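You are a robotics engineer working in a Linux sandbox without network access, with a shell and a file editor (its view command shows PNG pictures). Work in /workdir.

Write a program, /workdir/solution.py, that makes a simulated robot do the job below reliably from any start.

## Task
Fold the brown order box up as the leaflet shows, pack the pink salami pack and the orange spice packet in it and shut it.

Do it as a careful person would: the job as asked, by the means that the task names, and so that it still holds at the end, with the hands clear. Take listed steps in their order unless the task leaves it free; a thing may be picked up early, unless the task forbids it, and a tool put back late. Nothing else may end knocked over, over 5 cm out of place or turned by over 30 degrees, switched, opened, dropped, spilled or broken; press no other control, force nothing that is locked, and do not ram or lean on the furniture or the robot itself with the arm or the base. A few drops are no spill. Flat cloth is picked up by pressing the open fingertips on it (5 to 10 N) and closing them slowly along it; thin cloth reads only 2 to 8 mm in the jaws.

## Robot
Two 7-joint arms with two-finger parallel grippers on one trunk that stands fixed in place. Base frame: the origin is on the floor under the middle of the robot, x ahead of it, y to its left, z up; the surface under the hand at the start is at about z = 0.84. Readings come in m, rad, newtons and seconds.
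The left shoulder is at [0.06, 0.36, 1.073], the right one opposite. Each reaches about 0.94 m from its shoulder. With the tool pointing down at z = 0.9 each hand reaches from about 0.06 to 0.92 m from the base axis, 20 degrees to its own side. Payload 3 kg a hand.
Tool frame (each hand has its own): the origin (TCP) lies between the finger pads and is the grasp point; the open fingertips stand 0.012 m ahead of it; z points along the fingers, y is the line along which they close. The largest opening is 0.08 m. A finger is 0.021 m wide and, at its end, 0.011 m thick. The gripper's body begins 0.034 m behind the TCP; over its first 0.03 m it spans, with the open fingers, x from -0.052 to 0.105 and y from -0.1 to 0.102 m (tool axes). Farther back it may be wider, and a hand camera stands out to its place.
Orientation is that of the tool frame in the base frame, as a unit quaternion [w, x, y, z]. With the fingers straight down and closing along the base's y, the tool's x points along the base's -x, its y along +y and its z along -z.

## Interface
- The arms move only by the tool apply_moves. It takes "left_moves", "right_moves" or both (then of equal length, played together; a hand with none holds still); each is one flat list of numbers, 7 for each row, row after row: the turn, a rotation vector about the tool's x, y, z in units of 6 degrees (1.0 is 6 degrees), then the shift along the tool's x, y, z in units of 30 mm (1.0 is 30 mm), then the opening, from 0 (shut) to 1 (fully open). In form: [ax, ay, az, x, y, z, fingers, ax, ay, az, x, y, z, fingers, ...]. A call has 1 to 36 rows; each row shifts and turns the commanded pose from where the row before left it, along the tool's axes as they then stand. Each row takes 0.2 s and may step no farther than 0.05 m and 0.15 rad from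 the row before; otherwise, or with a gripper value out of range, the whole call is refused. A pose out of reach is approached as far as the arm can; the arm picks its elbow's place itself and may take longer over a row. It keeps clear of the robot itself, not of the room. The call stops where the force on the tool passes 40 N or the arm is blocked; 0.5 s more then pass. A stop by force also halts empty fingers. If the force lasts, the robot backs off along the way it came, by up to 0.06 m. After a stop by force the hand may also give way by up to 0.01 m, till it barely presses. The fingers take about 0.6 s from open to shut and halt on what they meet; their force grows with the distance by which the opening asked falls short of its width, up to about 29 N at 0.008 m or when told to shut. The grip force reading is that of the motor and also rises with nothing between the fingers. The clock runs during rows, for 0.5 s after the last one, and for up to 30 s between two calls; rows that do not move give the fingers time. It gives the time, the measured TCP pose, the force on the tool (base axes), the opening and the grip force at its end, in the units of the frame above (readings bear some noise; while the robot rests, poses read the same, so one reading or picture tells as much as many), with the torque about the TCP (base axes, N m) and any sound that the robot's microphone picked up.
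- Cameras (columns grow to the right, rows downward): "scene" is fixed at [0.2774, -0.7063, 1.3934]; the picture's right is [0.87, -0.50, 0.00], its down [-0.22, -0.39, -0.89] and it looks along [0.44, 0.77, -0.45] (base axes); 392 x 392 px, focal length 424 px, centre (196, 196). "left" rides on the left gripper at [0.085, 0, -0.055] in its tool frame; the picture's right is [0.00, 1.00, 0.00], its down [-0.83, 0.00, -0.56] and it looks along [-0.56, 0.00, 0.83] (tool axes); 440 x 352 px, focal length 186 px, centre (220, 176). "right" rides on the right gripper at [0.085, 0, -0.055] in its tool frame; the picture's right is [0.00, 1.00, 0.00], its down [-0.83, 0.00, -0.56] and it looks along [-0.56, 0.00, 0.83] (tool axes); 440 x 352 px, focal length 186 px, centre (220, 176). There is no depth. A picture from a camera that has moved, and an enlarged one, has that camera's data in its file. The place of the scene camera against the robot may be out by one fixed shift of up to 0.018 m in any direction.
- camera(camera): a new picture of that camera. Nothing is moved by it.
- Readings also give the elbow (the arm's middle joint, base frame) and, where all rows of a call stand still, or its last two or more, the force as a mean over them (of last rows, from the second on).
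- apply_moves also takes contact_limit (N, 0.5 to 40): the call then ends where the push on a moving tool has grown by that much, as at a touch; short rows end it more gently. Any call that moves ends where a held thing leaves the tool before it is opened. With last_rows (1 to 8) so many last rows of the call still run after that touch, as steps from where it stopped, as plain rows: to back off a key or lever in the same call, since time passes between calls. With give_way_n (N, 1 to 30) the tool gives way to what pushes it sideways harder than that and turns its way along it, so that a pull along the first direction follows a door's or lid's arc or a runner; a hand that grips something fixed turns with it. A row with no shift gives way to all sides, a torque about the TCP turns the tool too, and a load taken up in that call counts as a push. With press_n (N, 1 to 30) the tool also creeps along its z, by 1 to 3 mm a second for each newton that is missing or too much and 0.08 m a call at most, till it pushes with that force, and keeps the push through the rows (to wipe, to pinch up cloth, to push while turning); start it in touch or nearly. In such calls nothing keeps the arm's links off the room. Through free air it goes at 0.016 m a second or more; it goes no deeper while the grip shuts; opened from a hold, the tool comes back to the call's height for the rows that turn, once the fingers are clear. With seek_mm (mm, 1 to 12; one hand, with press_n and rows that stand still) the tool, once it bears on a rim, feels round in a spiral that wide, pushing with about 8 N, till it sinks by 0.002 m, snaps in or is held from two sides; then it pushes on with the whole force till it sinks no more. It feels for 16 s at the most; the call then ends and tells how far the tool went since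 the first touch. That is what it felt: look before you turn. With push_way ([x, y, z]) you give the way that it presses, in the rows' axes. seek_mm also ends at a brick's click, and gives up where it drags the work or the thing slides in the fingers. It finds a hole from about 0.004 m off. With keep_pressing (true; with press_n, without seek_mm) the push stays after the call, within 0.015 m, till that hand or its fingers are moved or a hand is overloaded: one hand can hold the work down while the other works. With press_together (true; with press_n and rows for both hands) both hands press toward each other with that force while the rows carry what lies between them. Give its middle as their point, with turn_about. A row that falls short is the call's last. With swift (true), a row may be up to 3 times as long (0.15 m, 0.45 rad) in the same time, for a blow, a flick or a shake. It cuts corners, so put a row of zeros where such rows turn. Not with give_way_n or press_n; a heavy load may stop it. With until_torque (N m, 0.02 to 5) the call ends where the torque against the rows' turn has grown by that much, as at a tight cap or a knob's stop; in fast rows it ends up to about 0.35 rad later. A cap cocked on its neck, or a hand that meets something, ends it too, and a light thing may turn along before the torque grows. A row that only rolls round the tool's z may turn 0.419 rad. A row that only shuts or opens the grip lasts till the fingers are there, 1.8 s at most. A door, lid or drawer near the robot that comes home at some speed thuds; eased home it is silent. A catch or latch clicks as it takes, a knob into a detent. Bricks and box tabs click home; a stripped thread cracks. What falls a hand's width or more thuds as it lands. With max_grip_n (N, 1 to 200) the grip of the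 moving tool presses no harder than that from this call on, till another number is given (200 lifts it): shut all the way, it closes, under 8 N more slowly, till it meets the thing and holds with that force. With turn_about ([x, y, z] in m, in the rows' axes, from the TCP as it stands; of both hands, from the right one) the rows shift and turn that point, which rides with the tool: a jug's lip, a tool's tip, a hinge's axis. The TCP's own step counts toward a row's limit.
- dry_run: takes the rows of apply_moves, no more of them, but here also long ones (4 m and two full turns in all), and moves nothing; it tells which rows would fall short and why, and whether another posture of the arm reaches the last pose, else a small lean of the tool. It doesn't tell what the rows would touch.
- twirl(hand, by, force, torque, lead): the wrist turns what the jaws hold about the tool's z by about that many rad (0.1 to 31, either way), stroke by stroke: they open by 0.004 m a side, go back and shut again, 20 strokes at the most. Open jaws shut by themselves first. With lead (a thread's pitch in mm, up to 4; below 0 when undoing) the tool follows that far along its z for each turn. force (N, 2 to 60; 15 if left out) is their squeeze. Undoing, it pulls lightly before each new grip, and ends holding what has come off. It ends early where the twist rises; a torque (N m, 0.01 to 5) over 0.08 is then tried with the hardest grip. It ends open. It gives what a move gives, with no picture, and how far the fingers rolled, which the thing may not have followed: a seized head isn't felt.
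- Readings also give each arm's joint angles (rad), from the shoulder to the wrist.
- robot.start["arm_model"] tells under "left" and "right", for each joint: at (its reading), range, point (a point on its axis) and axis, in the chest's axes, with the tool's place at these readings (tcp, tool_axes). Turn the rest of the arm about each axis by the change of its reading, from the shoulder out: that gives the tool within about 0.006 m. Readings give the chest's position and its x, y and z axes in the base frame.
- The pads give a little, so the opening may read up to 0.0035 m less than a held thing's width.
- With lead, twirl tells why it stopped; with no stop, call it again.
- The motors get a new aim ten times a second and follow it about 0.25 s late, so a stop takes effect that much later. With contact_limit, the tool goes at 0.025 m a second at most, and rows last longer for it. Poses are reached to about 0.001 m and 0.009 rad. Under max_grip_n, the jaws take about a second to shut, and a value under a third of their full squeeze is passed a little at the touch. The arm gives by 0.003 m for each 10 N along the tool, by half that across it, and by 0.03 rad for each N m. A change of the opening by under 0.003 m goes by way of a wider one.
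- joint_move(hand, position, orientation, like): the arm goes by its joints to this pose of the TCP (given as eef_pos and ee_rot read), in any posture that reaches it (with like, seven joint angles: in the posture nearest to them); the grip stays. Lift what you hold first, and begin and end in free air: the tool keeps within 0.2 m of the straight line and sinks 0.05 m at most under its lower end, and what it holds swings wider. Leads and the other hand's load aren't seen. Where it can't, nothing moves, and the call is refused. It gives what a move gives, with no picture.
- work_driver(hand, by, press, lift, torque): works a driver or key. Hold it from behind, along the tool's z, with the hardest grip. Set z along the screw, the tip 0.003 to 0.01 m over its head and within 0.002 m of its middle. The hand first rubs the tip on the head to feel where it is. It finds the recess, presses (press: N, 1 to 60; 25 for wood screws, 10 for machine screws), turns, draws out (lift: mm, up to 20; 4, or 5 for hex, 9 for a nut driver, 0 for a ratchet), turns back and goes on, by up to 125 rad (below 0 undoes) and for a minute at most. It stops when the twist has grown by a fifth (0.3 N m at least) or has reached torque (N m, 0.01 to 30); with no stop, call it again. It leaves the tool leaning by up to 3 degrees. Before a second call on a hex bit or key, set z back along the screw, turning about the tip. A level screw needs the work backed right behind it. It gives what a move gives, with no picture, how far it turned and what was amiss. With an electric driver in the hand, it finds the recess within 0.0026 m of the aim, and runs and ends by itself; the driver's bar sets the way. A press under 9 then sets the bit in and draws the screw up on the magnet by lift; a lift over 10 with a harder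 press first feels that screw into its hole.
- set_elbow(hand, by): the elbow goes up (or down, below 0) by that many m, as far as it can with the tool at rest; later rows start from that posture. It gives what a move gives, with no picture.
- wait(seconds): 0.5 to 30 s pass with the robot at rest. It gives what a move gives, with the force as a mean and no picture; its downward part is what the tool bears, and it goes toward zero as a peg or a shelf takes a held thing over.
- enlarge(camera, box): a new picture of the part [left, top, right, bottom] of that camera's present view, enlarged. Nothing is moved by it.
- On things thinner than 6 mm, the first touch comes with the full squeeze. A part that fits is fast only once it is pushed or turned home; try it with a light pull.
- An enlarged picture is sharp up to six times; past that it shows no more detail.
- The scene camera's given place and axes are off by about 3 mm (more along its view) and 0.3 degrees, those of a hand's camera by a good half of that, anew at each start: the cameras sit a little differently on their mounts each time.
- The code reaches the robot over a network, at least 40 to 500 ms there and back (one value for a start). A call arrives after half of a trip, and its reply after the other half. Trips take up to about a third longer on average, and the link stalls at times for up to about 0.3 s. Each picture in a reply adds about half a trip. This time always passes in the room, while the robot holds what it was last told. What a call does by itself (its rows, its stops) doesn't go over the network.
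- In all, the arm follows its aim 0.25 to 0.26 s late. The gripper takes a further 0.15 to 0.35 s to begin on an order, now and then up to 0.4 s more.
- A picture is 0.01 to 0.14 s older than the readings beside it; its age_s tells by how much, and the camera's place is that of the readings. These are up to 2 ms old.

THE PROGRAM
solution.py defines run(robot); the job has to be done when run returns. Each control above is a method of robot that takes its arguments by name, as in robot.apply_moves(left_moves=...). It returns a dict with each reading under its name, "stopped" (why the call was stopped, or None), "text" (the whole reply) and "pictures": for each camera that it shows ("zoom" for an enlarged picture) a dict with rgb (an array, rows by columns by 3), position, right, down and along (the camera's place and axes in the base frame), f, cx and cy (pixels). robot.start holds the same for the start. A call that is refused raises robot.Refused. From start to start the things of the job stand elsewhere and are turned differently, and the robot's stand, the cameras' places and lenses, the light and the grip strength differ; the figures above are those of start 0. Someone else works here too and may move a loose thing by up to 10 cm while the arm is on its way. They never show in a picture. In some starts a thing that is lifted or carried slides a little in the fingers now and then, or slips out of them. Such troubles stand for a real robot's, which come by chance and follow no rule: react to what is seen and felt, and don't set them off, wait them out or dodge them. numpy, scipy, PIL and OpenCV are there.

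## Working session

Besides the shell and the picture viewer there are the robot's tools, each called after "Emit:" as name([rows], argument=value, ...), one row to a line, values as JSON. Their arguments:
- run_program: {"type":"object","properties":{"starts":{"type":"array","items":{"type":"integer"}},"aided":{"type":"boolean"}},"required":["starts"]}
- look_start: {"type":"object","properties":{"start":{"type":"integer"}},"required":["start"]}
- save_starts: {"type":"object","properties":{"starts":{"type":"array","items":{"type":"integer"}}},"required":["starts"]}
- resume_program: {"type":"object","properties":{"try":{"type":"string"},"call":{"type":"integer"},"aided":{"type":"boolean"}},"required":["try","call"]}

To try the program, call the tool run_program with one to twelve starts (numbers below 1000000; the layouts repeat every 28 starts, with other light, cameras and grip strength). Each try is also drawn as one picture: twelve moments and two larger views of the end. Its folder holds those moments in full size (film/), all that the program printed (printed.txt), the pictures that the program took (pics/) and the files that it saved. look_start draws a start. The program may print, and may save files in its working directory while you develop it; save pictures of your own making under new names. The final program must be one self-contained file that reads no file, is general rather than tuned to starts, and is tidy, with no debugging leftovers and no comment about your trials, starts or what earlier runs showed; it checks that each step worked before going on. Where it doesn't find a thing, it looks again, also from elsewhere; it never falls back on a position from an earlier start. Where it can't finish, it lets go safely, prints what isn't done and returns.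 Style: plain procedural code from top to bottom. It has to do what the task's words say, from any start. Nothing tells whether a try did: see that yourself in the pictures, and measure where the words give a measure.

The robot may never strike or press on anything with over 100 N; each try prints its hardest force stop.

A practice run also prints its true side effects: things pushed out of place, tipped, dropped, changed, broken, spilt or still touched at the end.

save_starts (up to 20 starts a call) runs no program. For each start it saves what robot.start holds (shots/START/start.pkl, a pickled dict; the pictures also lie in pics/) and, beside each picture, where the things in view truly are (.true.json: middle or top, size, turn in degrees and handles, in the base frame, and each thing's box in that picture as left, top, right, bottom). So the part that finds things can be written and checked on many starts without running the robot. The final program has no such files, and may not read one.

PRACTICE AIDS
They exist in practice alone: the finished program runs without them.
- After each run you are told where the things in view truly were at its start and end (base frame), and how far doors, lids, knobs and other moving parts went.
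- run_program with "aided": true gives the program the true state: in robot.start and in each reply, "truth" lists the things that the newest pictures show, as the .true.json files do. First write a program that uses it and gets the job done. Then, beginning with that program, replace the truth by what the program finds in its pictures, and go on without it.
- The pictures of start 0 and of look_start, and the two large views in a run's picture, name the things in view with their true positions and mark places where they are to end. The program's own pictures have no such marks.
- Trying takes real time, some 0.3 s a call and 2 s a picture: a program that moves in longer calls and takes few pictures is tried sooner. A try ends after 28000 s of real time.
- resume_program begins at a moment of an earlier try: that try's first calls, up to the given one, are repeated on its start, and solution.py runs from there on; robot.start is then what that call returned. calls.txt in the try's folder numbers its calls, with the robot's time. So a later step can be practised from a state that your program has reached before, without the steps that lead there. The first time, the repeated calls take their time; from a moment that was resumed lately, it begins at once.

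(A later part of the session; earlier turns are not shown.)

View /workdir/tmp/a.png

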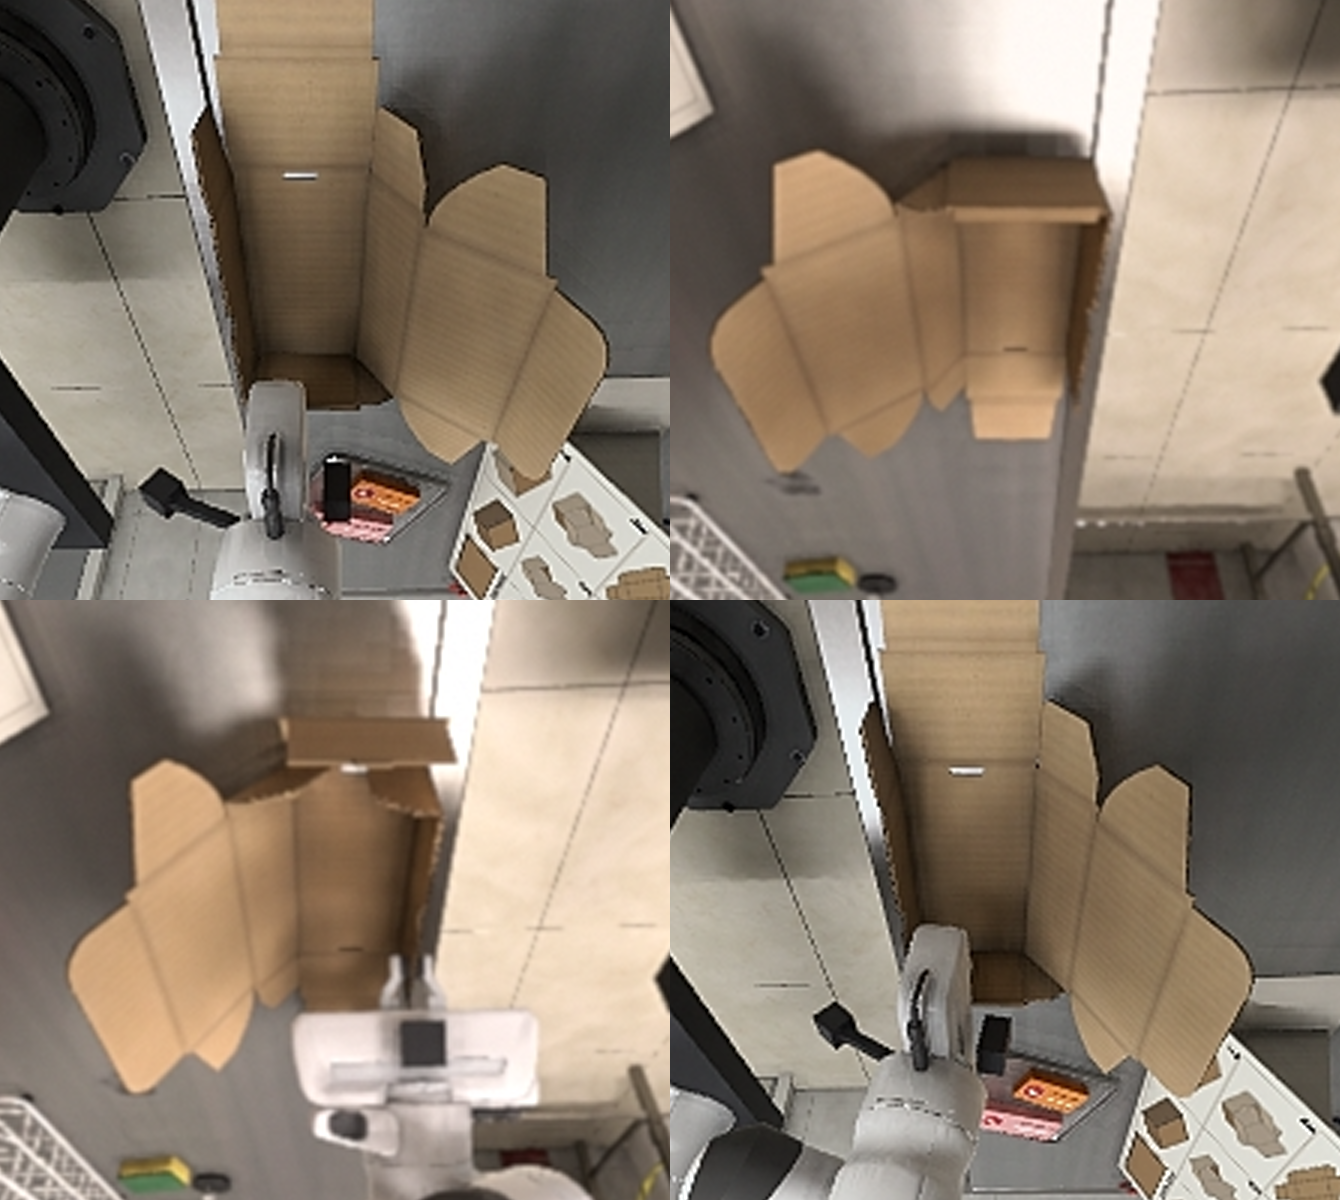

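```bash
cd /workdir/dev; wc -l *.py
```

```text
    35 arm.py
    13 build.py
    62 chk.py
    11 e.py
     3 e2.py
    39 e_back.py
    23 e_ear.py
    25 e_roll.py
    29 fitlib.py
   124 hook.py
     7 lay.py
   203 lib0.py
     9 mont.py
   186 p1_model.py
   181 p2_vision.py
   259 p3_motion.py
   457 p4_steps.py
   278 p5_lid.py
     4 rect.py
   158 steps.py
    14 t.py
    22 t_pack.py
    21 t_plan.py
    22 t_vis.py
    31 top.py
  2216 total
```

```bash
cd /workdir/dev; cat p1_model.py p2_vision.py
```

```text
"""Fold the order box, pack the salami and the spice packet in it, and shut it.

Lengths are in mm, angles in degrees, forces in N. The box frame has its origin on the counter
under the middle of the box's base; u runs to the right, v toward the lid and z up. A hand pose
is (place, axes, opening) in the robot's base frame.
"""
import cv2
import numpy as np
from scipy.spatial.transform import Rotation

LEFT, RIGHT = -1, 1
BOTH = (LEFT, RIGHT)
NAME = {LEFT: 'left', RIGHT: 'right'}
SHOULDER = {LEFT: np.array([60., 360.]), RIGHT: np.array([60., -360.])}
SHOULDER_HEIGHT = 1073.
CAMERA_PLACE = np.array([85., 0., -55.])
UP = np.array([0., 0., 1.])
CARD = 3.0
PACKETS = {'salami pack': (110, 48), 'spice packet': (85, 46)}
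PACKET_TOP = 21

# For pushing the flat blank, places in the plane are complex numbers.
BLANK_MIDDLE, BLANK_RADIUS = 50j, 120.      # of the blank's friction on the counter
PUSH_EDGES, PUSH_WAYS = np.array([(side * u + v * 1j, side * du + dv * 1j) for side in BOTH for u, v, du, dv in (
    (40, 251, 0, -1), (72, 215, -1, 0), (128, 160, -1, 0), (108, 179, -0.33, -0.94), (127.5, -72, -1, 0),
    (65, -107.5, 0, 1), (216, -24, -1, 0), (216, 24, -1, 0), (198, 42, 0, -1), (198, -42, 0, 1),
    (160, 44, 0, -1), (160, -44, 0, 1))]).T
PUSH_LENGTHS = np.array([0, 6, 12, 20, 30, 45, 60, 80, 100, 125, 150])

state = {}      # the box's place and crease angles, and the errors of the cameras' mounts
scene = {}      # the counter, the tray and the leaflet
reading = {}    # the robot's newest readings
aim = {}        # the pose that each hand was last told to take
sounds = []     # all that the microphone has heard
done = set()    # the parts of the job that have been checked


class Failed(Exception):
    """A step did not have the effect that it should."""


def require(condition, trouble):
    if not condition:
        raise Failed(trouble)


# ---------------------------------------------------------------- geometry

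def cos(angle):
    return np.cos(np.radians(angle))


def sin(angle):
    return np.sin(np.radians(angle))


def unit(angle):
    return np.exp(1j * np.radians(angle))


def bearing(vector):
    return np.degrees(np.arctan2(vector[1], vector[0]))


def turned(spin):
    """The rotation matrix of a rotation vector."""
    return cv2.Rodrigues(np.radians(np.array(spin, float)))[0]


def rot_x(angle):
    return turned([angle, 0, 0])


def rot_y(angle):
    return turned([0, angle, 0])


def rot_z(angle):
    return turned([0, 0, angle])


def spin_between(axes, other_axes):
    return Rotation.from_matrix(axes.T @ other_axes).as_rotvec(degrees=True)


def tool(azimuth, lean=0):
    """Tool axes with the fingers down and the camera toward `azimuth`, leaning toward the camera."""
    return rot_z(azimuth) @ np.diag([1., -1., -1.]) @ rot_y(-lean)


def box_origin():
    return np.array([state['x'], state['y'], scene['height']])


def to_box(point):
    return (point - box_origin()) @ rot_z(state['yaw'])


def put(point, axes, opening=0, spot=(0, 0, 12)):
    """The pose that brings `spot` of the tool (the fingertips) to `point` of the box frame."""
    frame = rot_z(state['yaw'])
    return box_origin() + frame @ point - frame @ axes @ spot, frame @ axes, opening


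def backed_off(pose, distance, rise=0):
    place, axes, opening = pose
    return place - distance * axes[:, 2] + rise * UP, axes, opening


def shifted(hand, shift):
    """The hand's present aim, shifted along the box's axes."""
    place, axes, opening = aim[hand]
    return place + rot_z(state['yaw']) @ shift, axes, opening


# ---------------------------------------------------------------- the box

def mirrored(half):
    return half + [(-u, v) for u, v in half[::-1]]


def make_panels():
    """For each panel of the blank: its parent, a point and the axis of its crease, and its outline."""
    ear = [(85, 49.5), (124, 49.5), (127.5, 53), (127.5, 88.5), (102, 103.5), (85, 104.5)]
    wing = [(77, 109), (90, 112), (100, 117), (110, 125), (120, 136), (128, 147), (128, 172), (77, 190)]
    tuck = [(72, 197), (72, 229), (70.3, 237.4), (65.6, 244.6), (58.4, 249.3), (50, 251)]
    inner = [(156.1, 44), (216, 41.5), (216, 10), (219, 9), (219, -9), (216, -10), (216, -41.5), (156.1, -44)]
    panels = {
        'base': (None, (0, 0), (0, 0), mirrored([(88.3, -46.4), (88.3, 46.4)])),
        'front wall': ('base', (0, -46.4), (-1, 0), mirrored([(85, -46.4), (85, -107.5), (12, -107.5), (7, -100)])),
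        'back wall': ('base', (0, 46.4), (1, 0), mirrored([(85, 46.4), (85, 107.3)])),
        'lid': ('back wall', (0, 107.3), (1, 0), mirrored([(77, 107.3), (77, 197)])),
        'tuck': ('lid', (0, 197), (1, 0), mirrored(tuck))}
    for side in BOTH:
        for name, parent, crease, outline in (
                ('front ear', 'front wall', 84.9, [(u, -v) for u, v in ear]),
                ('back ear', 'back wall', 84.9, ear),
                ('wing', 'lid', 77, wing),
                ('outer wall', 'base', 88.3, [(88.3, 48), (149.3, 48), (149.3, -48), (88.3, -48)]),
                ('wall top', ('outer wall', side), 149.3, [(149.3, 48), (156.1, 44), (156.1, -44), (149.3, -48)]),
                ('inner wall', ('wall top', side), 156.1, inner)):
            panels[name, side] = (parent, (side * crease, 0), (0, -side), [(side * u, v) for u, v in outline])
    return panels


def make_rim():
    """Points along all panels' outlines: their panel's number, their place and the outline's direction."""
    numbers, places, directions = [], [], []
    for number, (_, _, _, outline) in enumerate(PANELS.values()):
        corners = np.c_[outline, np.zeros(len(outline))]
        for start, end in zip(corners, np.roll(corners, -1, 0)):
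            length = np.linalg.norm(end - start)
            for along in np.arange(2.5, length - 2, 4):
                numbers.append(number)
                places.append(start + (end - start) * along / length)
                directions.append((end - start) / length)
    return np.array(numbers), np.array(places), np.array(directions)


PANELS = make_panels()
CREASES = [name for name in PANELS if name != 'base']
RIM_PANEL, RIM_PLACE, RIM_DIRECTION = make_rim()


def panel_frames(guess):
    """For each panel the rotation and the shift that take points of the flat blank into the base frame."""
    frames = {'base': (rot_z(guess['yaw']), np.array([guess['x'], guess['y'], scene['height']]))}
    for name in CREASES:
        parent, crease, axis, _ = PANELS[name]
        axes, origin = frames[parent]
        fold = turned(guess[name] * np.array([*axis, 0]))
        pivot = np.array([*crease, CARD / 2])
        frames[name] = (axes @ fold, origin + axes @ (pivot - fold @ pivot))
    return frames


def card_point(name, u, v):
    """Where a point of a panel now is, in the box frame."""
    axes, origin = panel_frames(state)[name]
    return to_box(origin + axes @ [u, v, CARD / 2])


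def lid_hinge(back_wall):
    return np.array([0, 46.4 + 61 * cos(back_wall), 1.5 + 61 * sin(back_wall)])


# ---------------------------------------------------------------- pictures

def colour_shares(rgb):
    """The shares of red, green and blue in each pixel, with the picture's colour cast taken out."""
    pixels = cv2.GaussianBlur(rgb.astype(np.float32), (0, 0), 0.6) + 2
    shares = pixels / pixels.sum(2, keepdims=True)
    grey = np.full(3, 1 / 3)
    for limit in (0.07, 0.03):
        grey = np.median(shares[np.abs(shares - grey).max(2) < limit], axis=0)
    pixels /= 3 * grey.astype(np.float32)
    return pixels, pixels / pixels.sum(2, keepdims=True)


def make_view(picture, hand):
    """A picture with its camera's data, and its masks of the card and of the two packets."""
    pixels, shares = colour_shares(picture['rgb'])
    red, green, blue = np.moveaxis(shares, 2, 0)
    warmth = red - blue
    hue = (green - blue) / np.maximum(warmth, 1e-3)
    return {'hand': hand, 'place': np.array(picture['position']) * 1000,
            'axes': np.array([picture['right'], picture['down'], picture['along']]).T,
            'focal': picture['f'], 'centre': np.array([picture['cx'], picture['cy']]) - 0.5,
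            'tint': pixels[..., 0] - pixels[..., 2],
            'card': ((warmth > 0.085) & (warmth < 0.36) & (hue > 0.3) & (hue < 0.85)).astype(np.uint8),
            'salami pack': ((red - green > 0.09) & (hue < 0.15)).astype(np.uint8),
            'spice packet': ((warmth > 0.36) & (hue > 0.2) & (hue < 0.7)).astype(np.uint8)}


def camera_frame(view, guess):
    error = [guess['mount', view['hand'], k] for k in range(6)]
    return view['place'] + view['axes'] @ error[:3], view['axes'] @ turned(error[3:])


def project(view, points, guess):
    place, axes = camera_frame(view, guess)
    local = (points - place) @ axes
    return view['centre'] + view['focal'] * local[..., :2] / np.maximum(local[..., 2:], 20)


def unproject(view, pixels, height):
    """The places of pixels on the level plane `height` above the counter."""
    place, axes = camera_frame(view, state)
    rays = np.c_[(pixels - view['centre']) / view['focal'], np.ones(len(pixels))] @ axes.T
    return place + rays * (scene['height'] + height - place[2]) / np.minimum(rays[:, 2:], -0.05)


def sample(image, pixels):
    pixels = pixels.astype(np.float32)
    return cv2.remap(image, pixels[..., 0], pixels[..., 1], cv2.INTER_LINEAR, borderMode=cv2.BORDER_REPLICATE)


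def blobs(mask, least=30):
    """The pixels of each patch of a mask, the largest patch first."""
    count, labels, stats, _ = cv2.connectedComponentsWithStats(mask)
    order = sorted(range(1, count), key=lambda k: -stats[k, cv2.CC_STAT_AREA])
    return [np.argwhere(labels == k)[:, ::-1] for k in order if stats[k, cv2.CC_STAT_AREA] >= least]


def silhouette(view, guess):
    """The mask that the box would give in a view."""
    mask = np.zeros_like(view['card'])
    for name, (axes, origin) in panel_frames(guess).items():
        outline = PANELS[name][3]
        for face in (0, CARD):
            corners = project(view, np.c_[outline, np.full(len(outline), face)] @ axes.T + origin, guess)
            cv2.fillPoly(mask, [np.round(corners * 8).astype(np.int32)], 1, shift=3)
    return mask


def mismatch(views, guess):
    """The pixels in which the pictures differ from the guessed box, as a share of the box's."""
    masks = [silhouette(view, guess) for view in views]
    wrong = sum(np.count_nonzero(mask != view['card']) for mask, view in zip(masks, views))
    return wrong / max(1, sum(np.count_nonzero(view['card']) for view in views))


def covered(views):
    """The share of the box's silhouette in which the pictures do show card."""
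    masks = [silhouette(view, state) for view in views]
    shown = sum(np.count_nonzero(mask & view['card']) for mask, view in zip(masks, views))
    return shown / max(1, sum(np.count_nonzero(mask) for mask in masks))


def rim_points(guess, chosen, places):
    axes, origins = (np.array(part)[RIM_PANEL[chosen]] for part in zip(*panel_frames(guess).values()))
    return np.einsum('nij,nj->ni', axes, places) + origins


def match_edges(view, reach):
    """Pair points on the silhouette's border with the card's nearest edge in the picture."""
    chosen = np.tile(np.arange(len(RIM_PANEL)), 2)
    lower, upper, ahead = (project(view, rim_points(state, chosen, RIM_PLACE[chosen] + step), state)
                           for step in (0, CARD * UP, RIM_DIRECTION[chosen]))
    normal = (ahead - lower)[:, ::-1] * [1, -1] * np.repeat([[1], [-1]], len(RIM_PANEL), 0)
    normal /= np.linalg.norm(normal, axis=1, keepdims=True) + 1e-9
    on_top = np.sum((upper - lower) * normal, axis=1) > 0
    pixel = np.where(on_top[:, None], upper, lower)
    places = RIM_PLACE[chosen] + np.outer(on_top, CARD * UP)

    beyond = pixel[:, None] + normal[:, None] * np.array([[2], [3.5], [5]])
    in_sight = np.all((pixel > 4) & (pixel < np.array(view['card'].shape[::-1]) - 5), axis=1)
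    border = in_sight & ~sample(silhouette(view, state), beyond).any(1)

    steps = np.arange(-reach - 2, reach + 2.1, 0.5)
    card = sample(view['card'], pixel[:, None] + normal[:, None] * steps[:, None]) > 0
    ends = card[:, 1:-4] & card[:, 2:-3] & ~card[:, 3:-2] & ~card[:, 5:]
    offset = steps[2:-3][np.argmin(np.where(ends, np.abs(steps[2:-3]), np.inf), axis=1)]

    steps = np.arange(-2.5, 2.6, 0.5)
    tint = sample(view['tint'], pixel[:, None] + normal[:, None] * (offset[:, None] + steps)[..., None])
    fall = np.maximum(-np.diff(tint), 0) ** 2 + 1e-9
    offset = offset + fall @ (steps[1:] - 0.25) / fall.sum(1)
    keep = border & ends.any(1)
    return chosen[keep], places[keep], normal[keep], (pixel + normal * offset[:, None])[keep]


def edge_errors(views, matches, guess):
    return np.concatenate([
        np.sum((project(view, rim_points(guess, chosen, places), guess) - seen) * normal, axis=1) + guess['blur']
        for view, (chosen, places, normal, seen) in zip(views, matches)])


def fit_edges(views, spreads, reaches=(16, 12, 8, 5, 4, 3, 2, 2)):
    """Move the entries of the state that `spreads` names till the box's outline lies on the edges seen."""
    keys, spread = list(spreads), np.array(list(spreads.values()), float)
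    start = np.array([state[key] for key in keys])
    for reach in reaches:
        matches = [match_edges(view, reach) for view in views]
        errors = edge_errors(views, matches, state)
        require(len(errors) > 40, 'the box is not in sight')
        slopes = np.array([edge_errors(views, matches, {**state, key: state[key] + 0.05}) - errors
                           for key in keys]).T / 0.05
        now = np.array([state[key] for key in keys])
        change = np.zeros(len(keys))
        for _ in range(4):
            weighted = slopes.T / (1 + ((errors + slopes @ change) / (0.25 * reach)) ** 2) ** 2
            change = np.linalg.solve(weighted @ slopes + np.diag(spread ** -2),
                                     (start - now) * spread ** -2 - weighted @ errors)
        state.update(zip(keys, now + change))


def search_place(views, turns):
    """Find the box anew, wherever the largest patch of card is."""
    patches = blobs(views[0]['card'], 500)
    require(patches, 'the box is not in sight')
    middle = unproject(views[0], patches[0], 10).mean(0)
    guesses = [dict(state)]
    for turn in turns:
        guess = {**state, 'x': middle[0], 'y': middle[1], 'yaw': state['yaw'] + turn}
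        for _ in range(3):
            pixels = np.argwhere(silhouette(views[0], guess))[:, ::-1]
            if len(pixels):
                shift = middle - unproject(views[0], pixels, 10).mean(0)
                guess.update(x=guess['x'] + shift[0], y=guess['y'] + shift[1])
        guesses.append(guess)
    state.update(min(guesses, key=lambda guess: mismatch(views, guess)))


def fit_box(views, expected):
    """Measure the box's place and folds; `expected` holds the angles that the last step should have left."""
    before = {name: state[name] for name in expected}
    state.update(expected)
    if covered(views) < 0.75:
        search_place(views, range(-30, 31, 6))
    for name, angle in expected.items():
        angles = np.arange(min(angle, before[name]) - 12, max(angle, before[name]) + 13, 4)
        state[name] = min(angles, key=lambda a: mismatch(views, {**state, name: a}) + 5e-5 * abs(a - angle))
    loose = [name for name in CREASES if state[name] != 0 and name not in done]
    fit_edges(views, {'x': 20, 'y': 20, 'yaw': 10, **dict.fromkeys(loose, 4)})
    require(covered(views) > 0.6, 'the box does not look as it should')


def find_packet(view, name, length, width):
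    """The middle of a packet's top and the bearing of its long side, or None."""
    mask = cv2.morphologyEx(view[name], cv2.MORPH_CLOSE, np.ones((5, 5), np.uint8))
    for pixels in blobs(mask):
        points = unproject(view, pixels, PACKET_TOP)[:, :2].astype(np.float32)
        middle, sides, angle = cv2.minAreaRect(points)
        if abs(max(sides) - length) < 14 and abs(min(sides) - width) < 14:
            return np.array(middle), angle + 90 * (sides[1] > sides[0])
    return None
```

```bash
cd /workdir/dev; cat p3_motion.py
```

```text
# ---------------------------------------------------------------- moving the hands

def note(reply):
    """Keep a reply's readings and sounds."""
    for hand in BOTH:
        name = NAME[hand]
        if name + '_eef_pos' in reply:
            w, x, y, z = reply[name + '_ee_rot']
            reading[hand] = {'place': np.array(reply[name + '_eef_pos']) * 1000,
                             'axes': Rotation.from_quat([x, y, z, w]).as_matrix(),
                             'opening': reply[name + '_gripper_width'] * 1000,
                             'force': np.array(reply.get(name + '_mean force', reply[name + '_ft_force']))}
    sounds.extend(line for line in reply['text'].split('\n') if line.startswith('heard'))
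    return reply


def resync(hand):
    """Take the hand's aim from its readings; under load the arm stands short of its aim."""
    now = reading[hand]
    give = now['force'] * [0.15, 0.15, 0.4] if np.linalg.norm(now['force']) > 3 else 0
    aim[hand] = (now['place'] - give, now['axes'], aim[hand][2])


def move(robot, hand, *poses, step=30, swing=7, slack=12, **options):
    """Take a hand through poses, in straight rows of at most `step` mm and `swing` degrees.

    With a contact limit among the options, it tells whether the hand touched something.
    """
    rows = []
    for place, axes, opening in poses:
        start, start_axes, _ = aim[hand]
        spin = spin_between(start_axes, axes)
        count = int(np.ceil(max(1, np.linalg.norm(place - start) / step, np.linalg.norm(spin) / swing)))
        for k in range(count):
            shift = (place - start) / count @ start_axes @ turned(spin * k / count)
            rows.append([*spin / count / 6, *shift / 30, opening / 80])
        aim[hand] = (place, axes, opening)
    for first in range(0, len(rows), 36):
        numbers = [float(number) for row in rows[first:first + 36] for number in row]
        reply = note(robot.apply_moves(**{NAME[hand] + '_moves': numbers}, **options))
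        if reply['stopped']:
            break
    miss = np.linalg.norm(reading[hand]['place'] - aim[hand][0])
    short = 'out of reach' in reply['text']
    if reply['stopped'] or short:
        resync(hand)
    elif 'press_n' in options:
        axes = aim[hand][1]
        resync(hand)
        aim[hand] = (aim[hand][0], axes, aim[hand][2])
    if reply['stopped'] and 'contact_limit' in options:
        return True
    require(not reply['stopped'], f"the {NAME[hand]} hand was stopped: {reply['stopped']}")
    require(not short or miss < slack, f'the {NAME[hand]} hand cannot reach its place')
    return False


def move_exactly(robot, hand, pose):
    """Go to a nearby pose in free air, and take out what the arm misses it by."""
    for _ in range(3):
        move(robot, hand, pose, step=15)
        if abs(reading[hand]['place'][2] - pose[0][2]) < 0.4:
            break
        resync(hand)


def swing_to(robot, hand, pose, posture):
    """Go to a pose by the joints, in the arm's posture that is nearest to the given one."""
    x, y, z, w = Rotation.from_matrix(pose[1]).as_quat().tolist()
    note(robot.joint_move(hand=NAME[hand], position=(pose[0] / 1000).tolist(), orientation=[w, x, y, z], like=posture))
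    resync(hand)


def grip(robot, hand, opening, **options):
    move(robot, hand, (*aim[hand][:2], opening), **options)


def push(robot, hand, force, way, *poses, **options):
    """Run through poses, or stand, while pushing steadily along `way` of the box frame."""
    way = (rot_z(state['yaw']) @ way @ aim[hand][1]).tolist()
    move(robot, hand, *(poses or [aim[hand]] * 8), press_n=force, push_way=way, **options)


def push_till_felt(robot, hand, force, way, **options):
    for _ in range(4):
        push(robot, hand, force, way, **options)
        if -reading[hand]['force'] @ rot_z(state['yaw']) @ way > 0.6 * force:
            return
    raise Failed(f'the {NAME[hand]} hand did not meet the card')


def bear_down(robot, hand, force):
    """Press down, and keep pressing while the other hand works."""
    push_till_felt(robot, hand, force, -UP, keep_pressing=True)


def ease_off(robot, hand):
    resync(hand)
    move(robot, hand, (reading[hand]['place'], *aim[hand][1:]))


def pinch(robot, hand, what):
    grip(robot, hand, 0, max_grip_n=200)
    require(0.8 < reading[hand]['opening'] < 6, f'the {NAME[hand]} hand did not get hold of the {what}')


def carry(robot, hand, goal):
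    """Slide the box, which the hand holds, to a goal (x, y, yaw) on the counter."""
    place, axes, opening = aim[hand]
    point, axes = to_box(place), rot_z(-state['yaw']) @ axes
    state.update(zip(('x', 'y', 'yaw'), goal))
    move(robot, hand, put(point, axes, opening, (0, 0, 0)), step=10, swing=3.5)


# ---------------------------------------------------------------- looking

def view_pose(target, azimuth, distance, height):
    """The pose whose camera has `target` in the clear part of its picture, from that side and height."""
    eye = target + [distance * cos(azimuth), distance * sin(azimuth), height]
    axes = tool(azimuth, bearing([height, distance]) - 20)
    return eye - axes @ CAMERA_PLACE, axes, 80


def go_near(robot, hand, pose):
    """Take a free hand to a pose, or as near to it as the arm reaches with ease."""
    place, axes, opening = pose
    across, aside, along = (place - [*SHOULDER[hand], SHOULDER_HEIGHT]) @ axes - [0, 0, 210]
    too_far = max(0, np.hypot(np.hypot(across, aside) - 88, along) - 660)
    inward = axes @ [across, aside, along] / np.linalg.norm([across, aside, along]) * [1, 1, 0]
    resync(hand)
    move(robot, hand, (place - too_far * inward, axes, opening), step=45, swing=8, slack=60)


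def take_view(robot, hand, pose=None):
    if pose is not None:
        go_near(robot, hand, pose)
    return make_view(note(robot.camera(camera=NAME[hand]))['pictures'][NAME[hand]], hand)


def watch_pose(hand):
    """Where a hand waits, high on its own side of the box, with the whole box in sight."""
    return view_pose(put([0, 20, 60], np.eye(3), spot=(0, 0, 0))[0], state['yaw'] + 90 - 90 * hand, 280, 320)


def park(robot, hand):
    """Take a hand out of the other one's way, to before its own shoulder."""
    go_near(robot, hand, (np.array([*SHOULDER[hand] * [1, 1.2] + [400, 0], scene['height'] + 300]), tool(180), 80))


def look(robot, hands, expected=None):
    """Withdraw the given hands and measure the box with their cameras."""
    fit_box([take_view(robot, hand, watch_pose(hand)) for hand in hands], expected or {})


def blank_middle():
    return put([0, BLANK_MIDDLE.imag, 0], np.eye(3), spot=(0, 0, 0))[0]


def look_at_blank(robot):
    fit_box([take_view(robot, LEFT, view_pose(blank_middle(), 180 + scene['bearing'], 150, 380))], {})


def find_blank(robot):
    """Find the flat blank: from where the hands stand, else from above several places."""
    tries = [(LEFT, None), (RIGHT, None)]
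    tries += [(LEFT, view_pose(np.array([x, y, scene['height']]), 180, 150, 400))
              for x, y in ((650, 250), (650, 0), (600, 500), (350, 650))]
    for hand, pose in tries:
        try:
            views = [take_view(robot, hand, pose)]
            search_place(views, range(-180, 180, 8))
            fit_edges(views, {'x': 30, 'y': 30, 'yaw': 10})
            if covered(views) > 0.85:
                return
        except Failed:
            continue
    raise Failed('the flat box was not found')


def search_packet(robot, name):
    """Find a packet from above: where it was last seen, else about the right of the box."""
    places = [scene[name]] if name in scene else []
    places += [box_origin()[:2] + rot_z(scene['bearing'])[:2, :2] @ shift
               for shift in ((0, -380), (0, -520), (0, -220), (0, -80))]
    for place in places:
        view = take_view(robot, RIGHT, view_pose(np.array([*place, scene['height']]), 200, 60, 320))
        found = find_packet(view, name, *PACKETS[name])
        if found:
            scene[name] = found[0]
            return found
    raise Failed(f'the {name} was not found')


def feel_counter_top(robot):
    axes = rot_z(-state['yaw']) @ tool(180)
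    move(robot, LEFT, put([-30, 0, 60], axes), put([-30, 0, 15], axes), step=45)
    push_till_felt(robot, LEFT, 6, -UP)
    scene['height'] = reading[LEFT]['place'][2] - 12 - CARD
    move(robot, LEFT, shifted(LEFT, [0, 0, 100]))


def feel_counter_edge(robot, hand, target):
    """Where the counter's edge crosses the line from the robot to a place on the counter."""
    way = np.array([*target, 0]) / np.linalg.norm(target)
    axes = tool(bearing(-way))
    start = way * max(440, np.linalg.norm(target) - 260) + (scene['height'] + 12) * UP
    move(robot, hand, (start + 110 * UP, axes, 0), (start + 15 * UP, axes, 0), step=45)
    require(not move(robot, hand, (start - 10 * UP, axes, 0), contact_limit=8), 'the counter is too near')
    require(move(robot, hand, (start - 10 * UP + 220 * way, axes, 0), contact_limit=8), 'the counter is too far')
    push_till_felt(robot, hand, 5, way @ rot_z(state['yaw']))
    touch = reading[hand]['place'] + 8 * way
    move(robot, hand, (touch - 30 * way, axes, 0), (touch - 30 * way + 200 * UP, axes, 0), step=45)
    return touch[:2]


def find_leaflet(robot, tray):
    """The near left corner of the leaflet, which stands behind the tray and is known by its brown drawings."""
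    frame = rot_z(scene['bearing'])
    view = take_view(robot, RIGHT, view_pose(np.array([*tray, scene['height']]) + frame @ [90, 30, 0], 180, 170, 330))
    box_mask = cv2.dilate(silhouette(view, state), np.ones((11, 11), np.uint8))
    drawings = [unproject(view, pixels, 0) @ frame for pixels in blobs(view['card'] & ~box_mask, 150)]
    low = [p for p in drawings if 230 < p[:, 0].min() - scene['edge'] < 340 and p[:, 1].max() < scene['tray'][1] + 330]
    if not low:
        return np.array([scene['edge'] + 240, scene['tray'][1] + 300])
    leftmost = max(low, key=lambda p: p[:, 1].max())
    return np.array([leftmost[:, 0].min() - 35, leftmost[:, 1].max() + 25])


def survey(robot):
    """Find the blank, the packets on their tray, the counter's top and edge, and the leaflet."""
    find_blank(robot)
    for name, size in PACKETS.items():
        found = find_packet(take_view(robot, RIGHT), name, *size)
        scene[name] = found[0] if found else search_packet(robot, name)[0]
    tray = np.mean([scene[name] for name in PACKETS], axis=0)
    look_at_blank(robot)
    feel_counter_top(robot)
    left = feel_counter_edge(robot, LEFT, 0.8 * box_origin()[:2] + 0.2 * tray)
    right = feel_counter_edge(robot, RIGHT, tray)
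    scene['bearing'] = bearing(left - right) - 90
    frame = rot_z(scene['bearing'])[:2, :2]
    scene['edge'], scene['tray'] = left @ frame[:, 0], tray @ frame
    scene['leaflet'] = find_leaflet(robot, tray)
    park(robot, RIGHT)


def calibrate(robot):
    """Measure how the cameras sit on the hands, from views of the flat blank from several sides."""
    views = []
    for hand, distance, azimuths in ((RIGHT, 230, (195, 245, 295)), (LEFT, 150, (225, 160, 95))):
        park(robot, -hand)
        for azimuth in azimuths:
            views.append(take_view(robot, hand, view_pose(blank_middle(), azimuth + scene['bearing'], distance, 330)))
    go_near(robot, LEFT, watch_pose(LEFT))
    mounts = {('mount', hand, k): 2.5 if k < 3 else 0.3 for hand in BOTH for k in range(6)}
    fit_edges(views, {'x': 20, 'y': 20, 'yaw': 10, 'blur': 1, **mounts})
    require(covered(views) > 0.8, 'the flat box does not look as it should')
```

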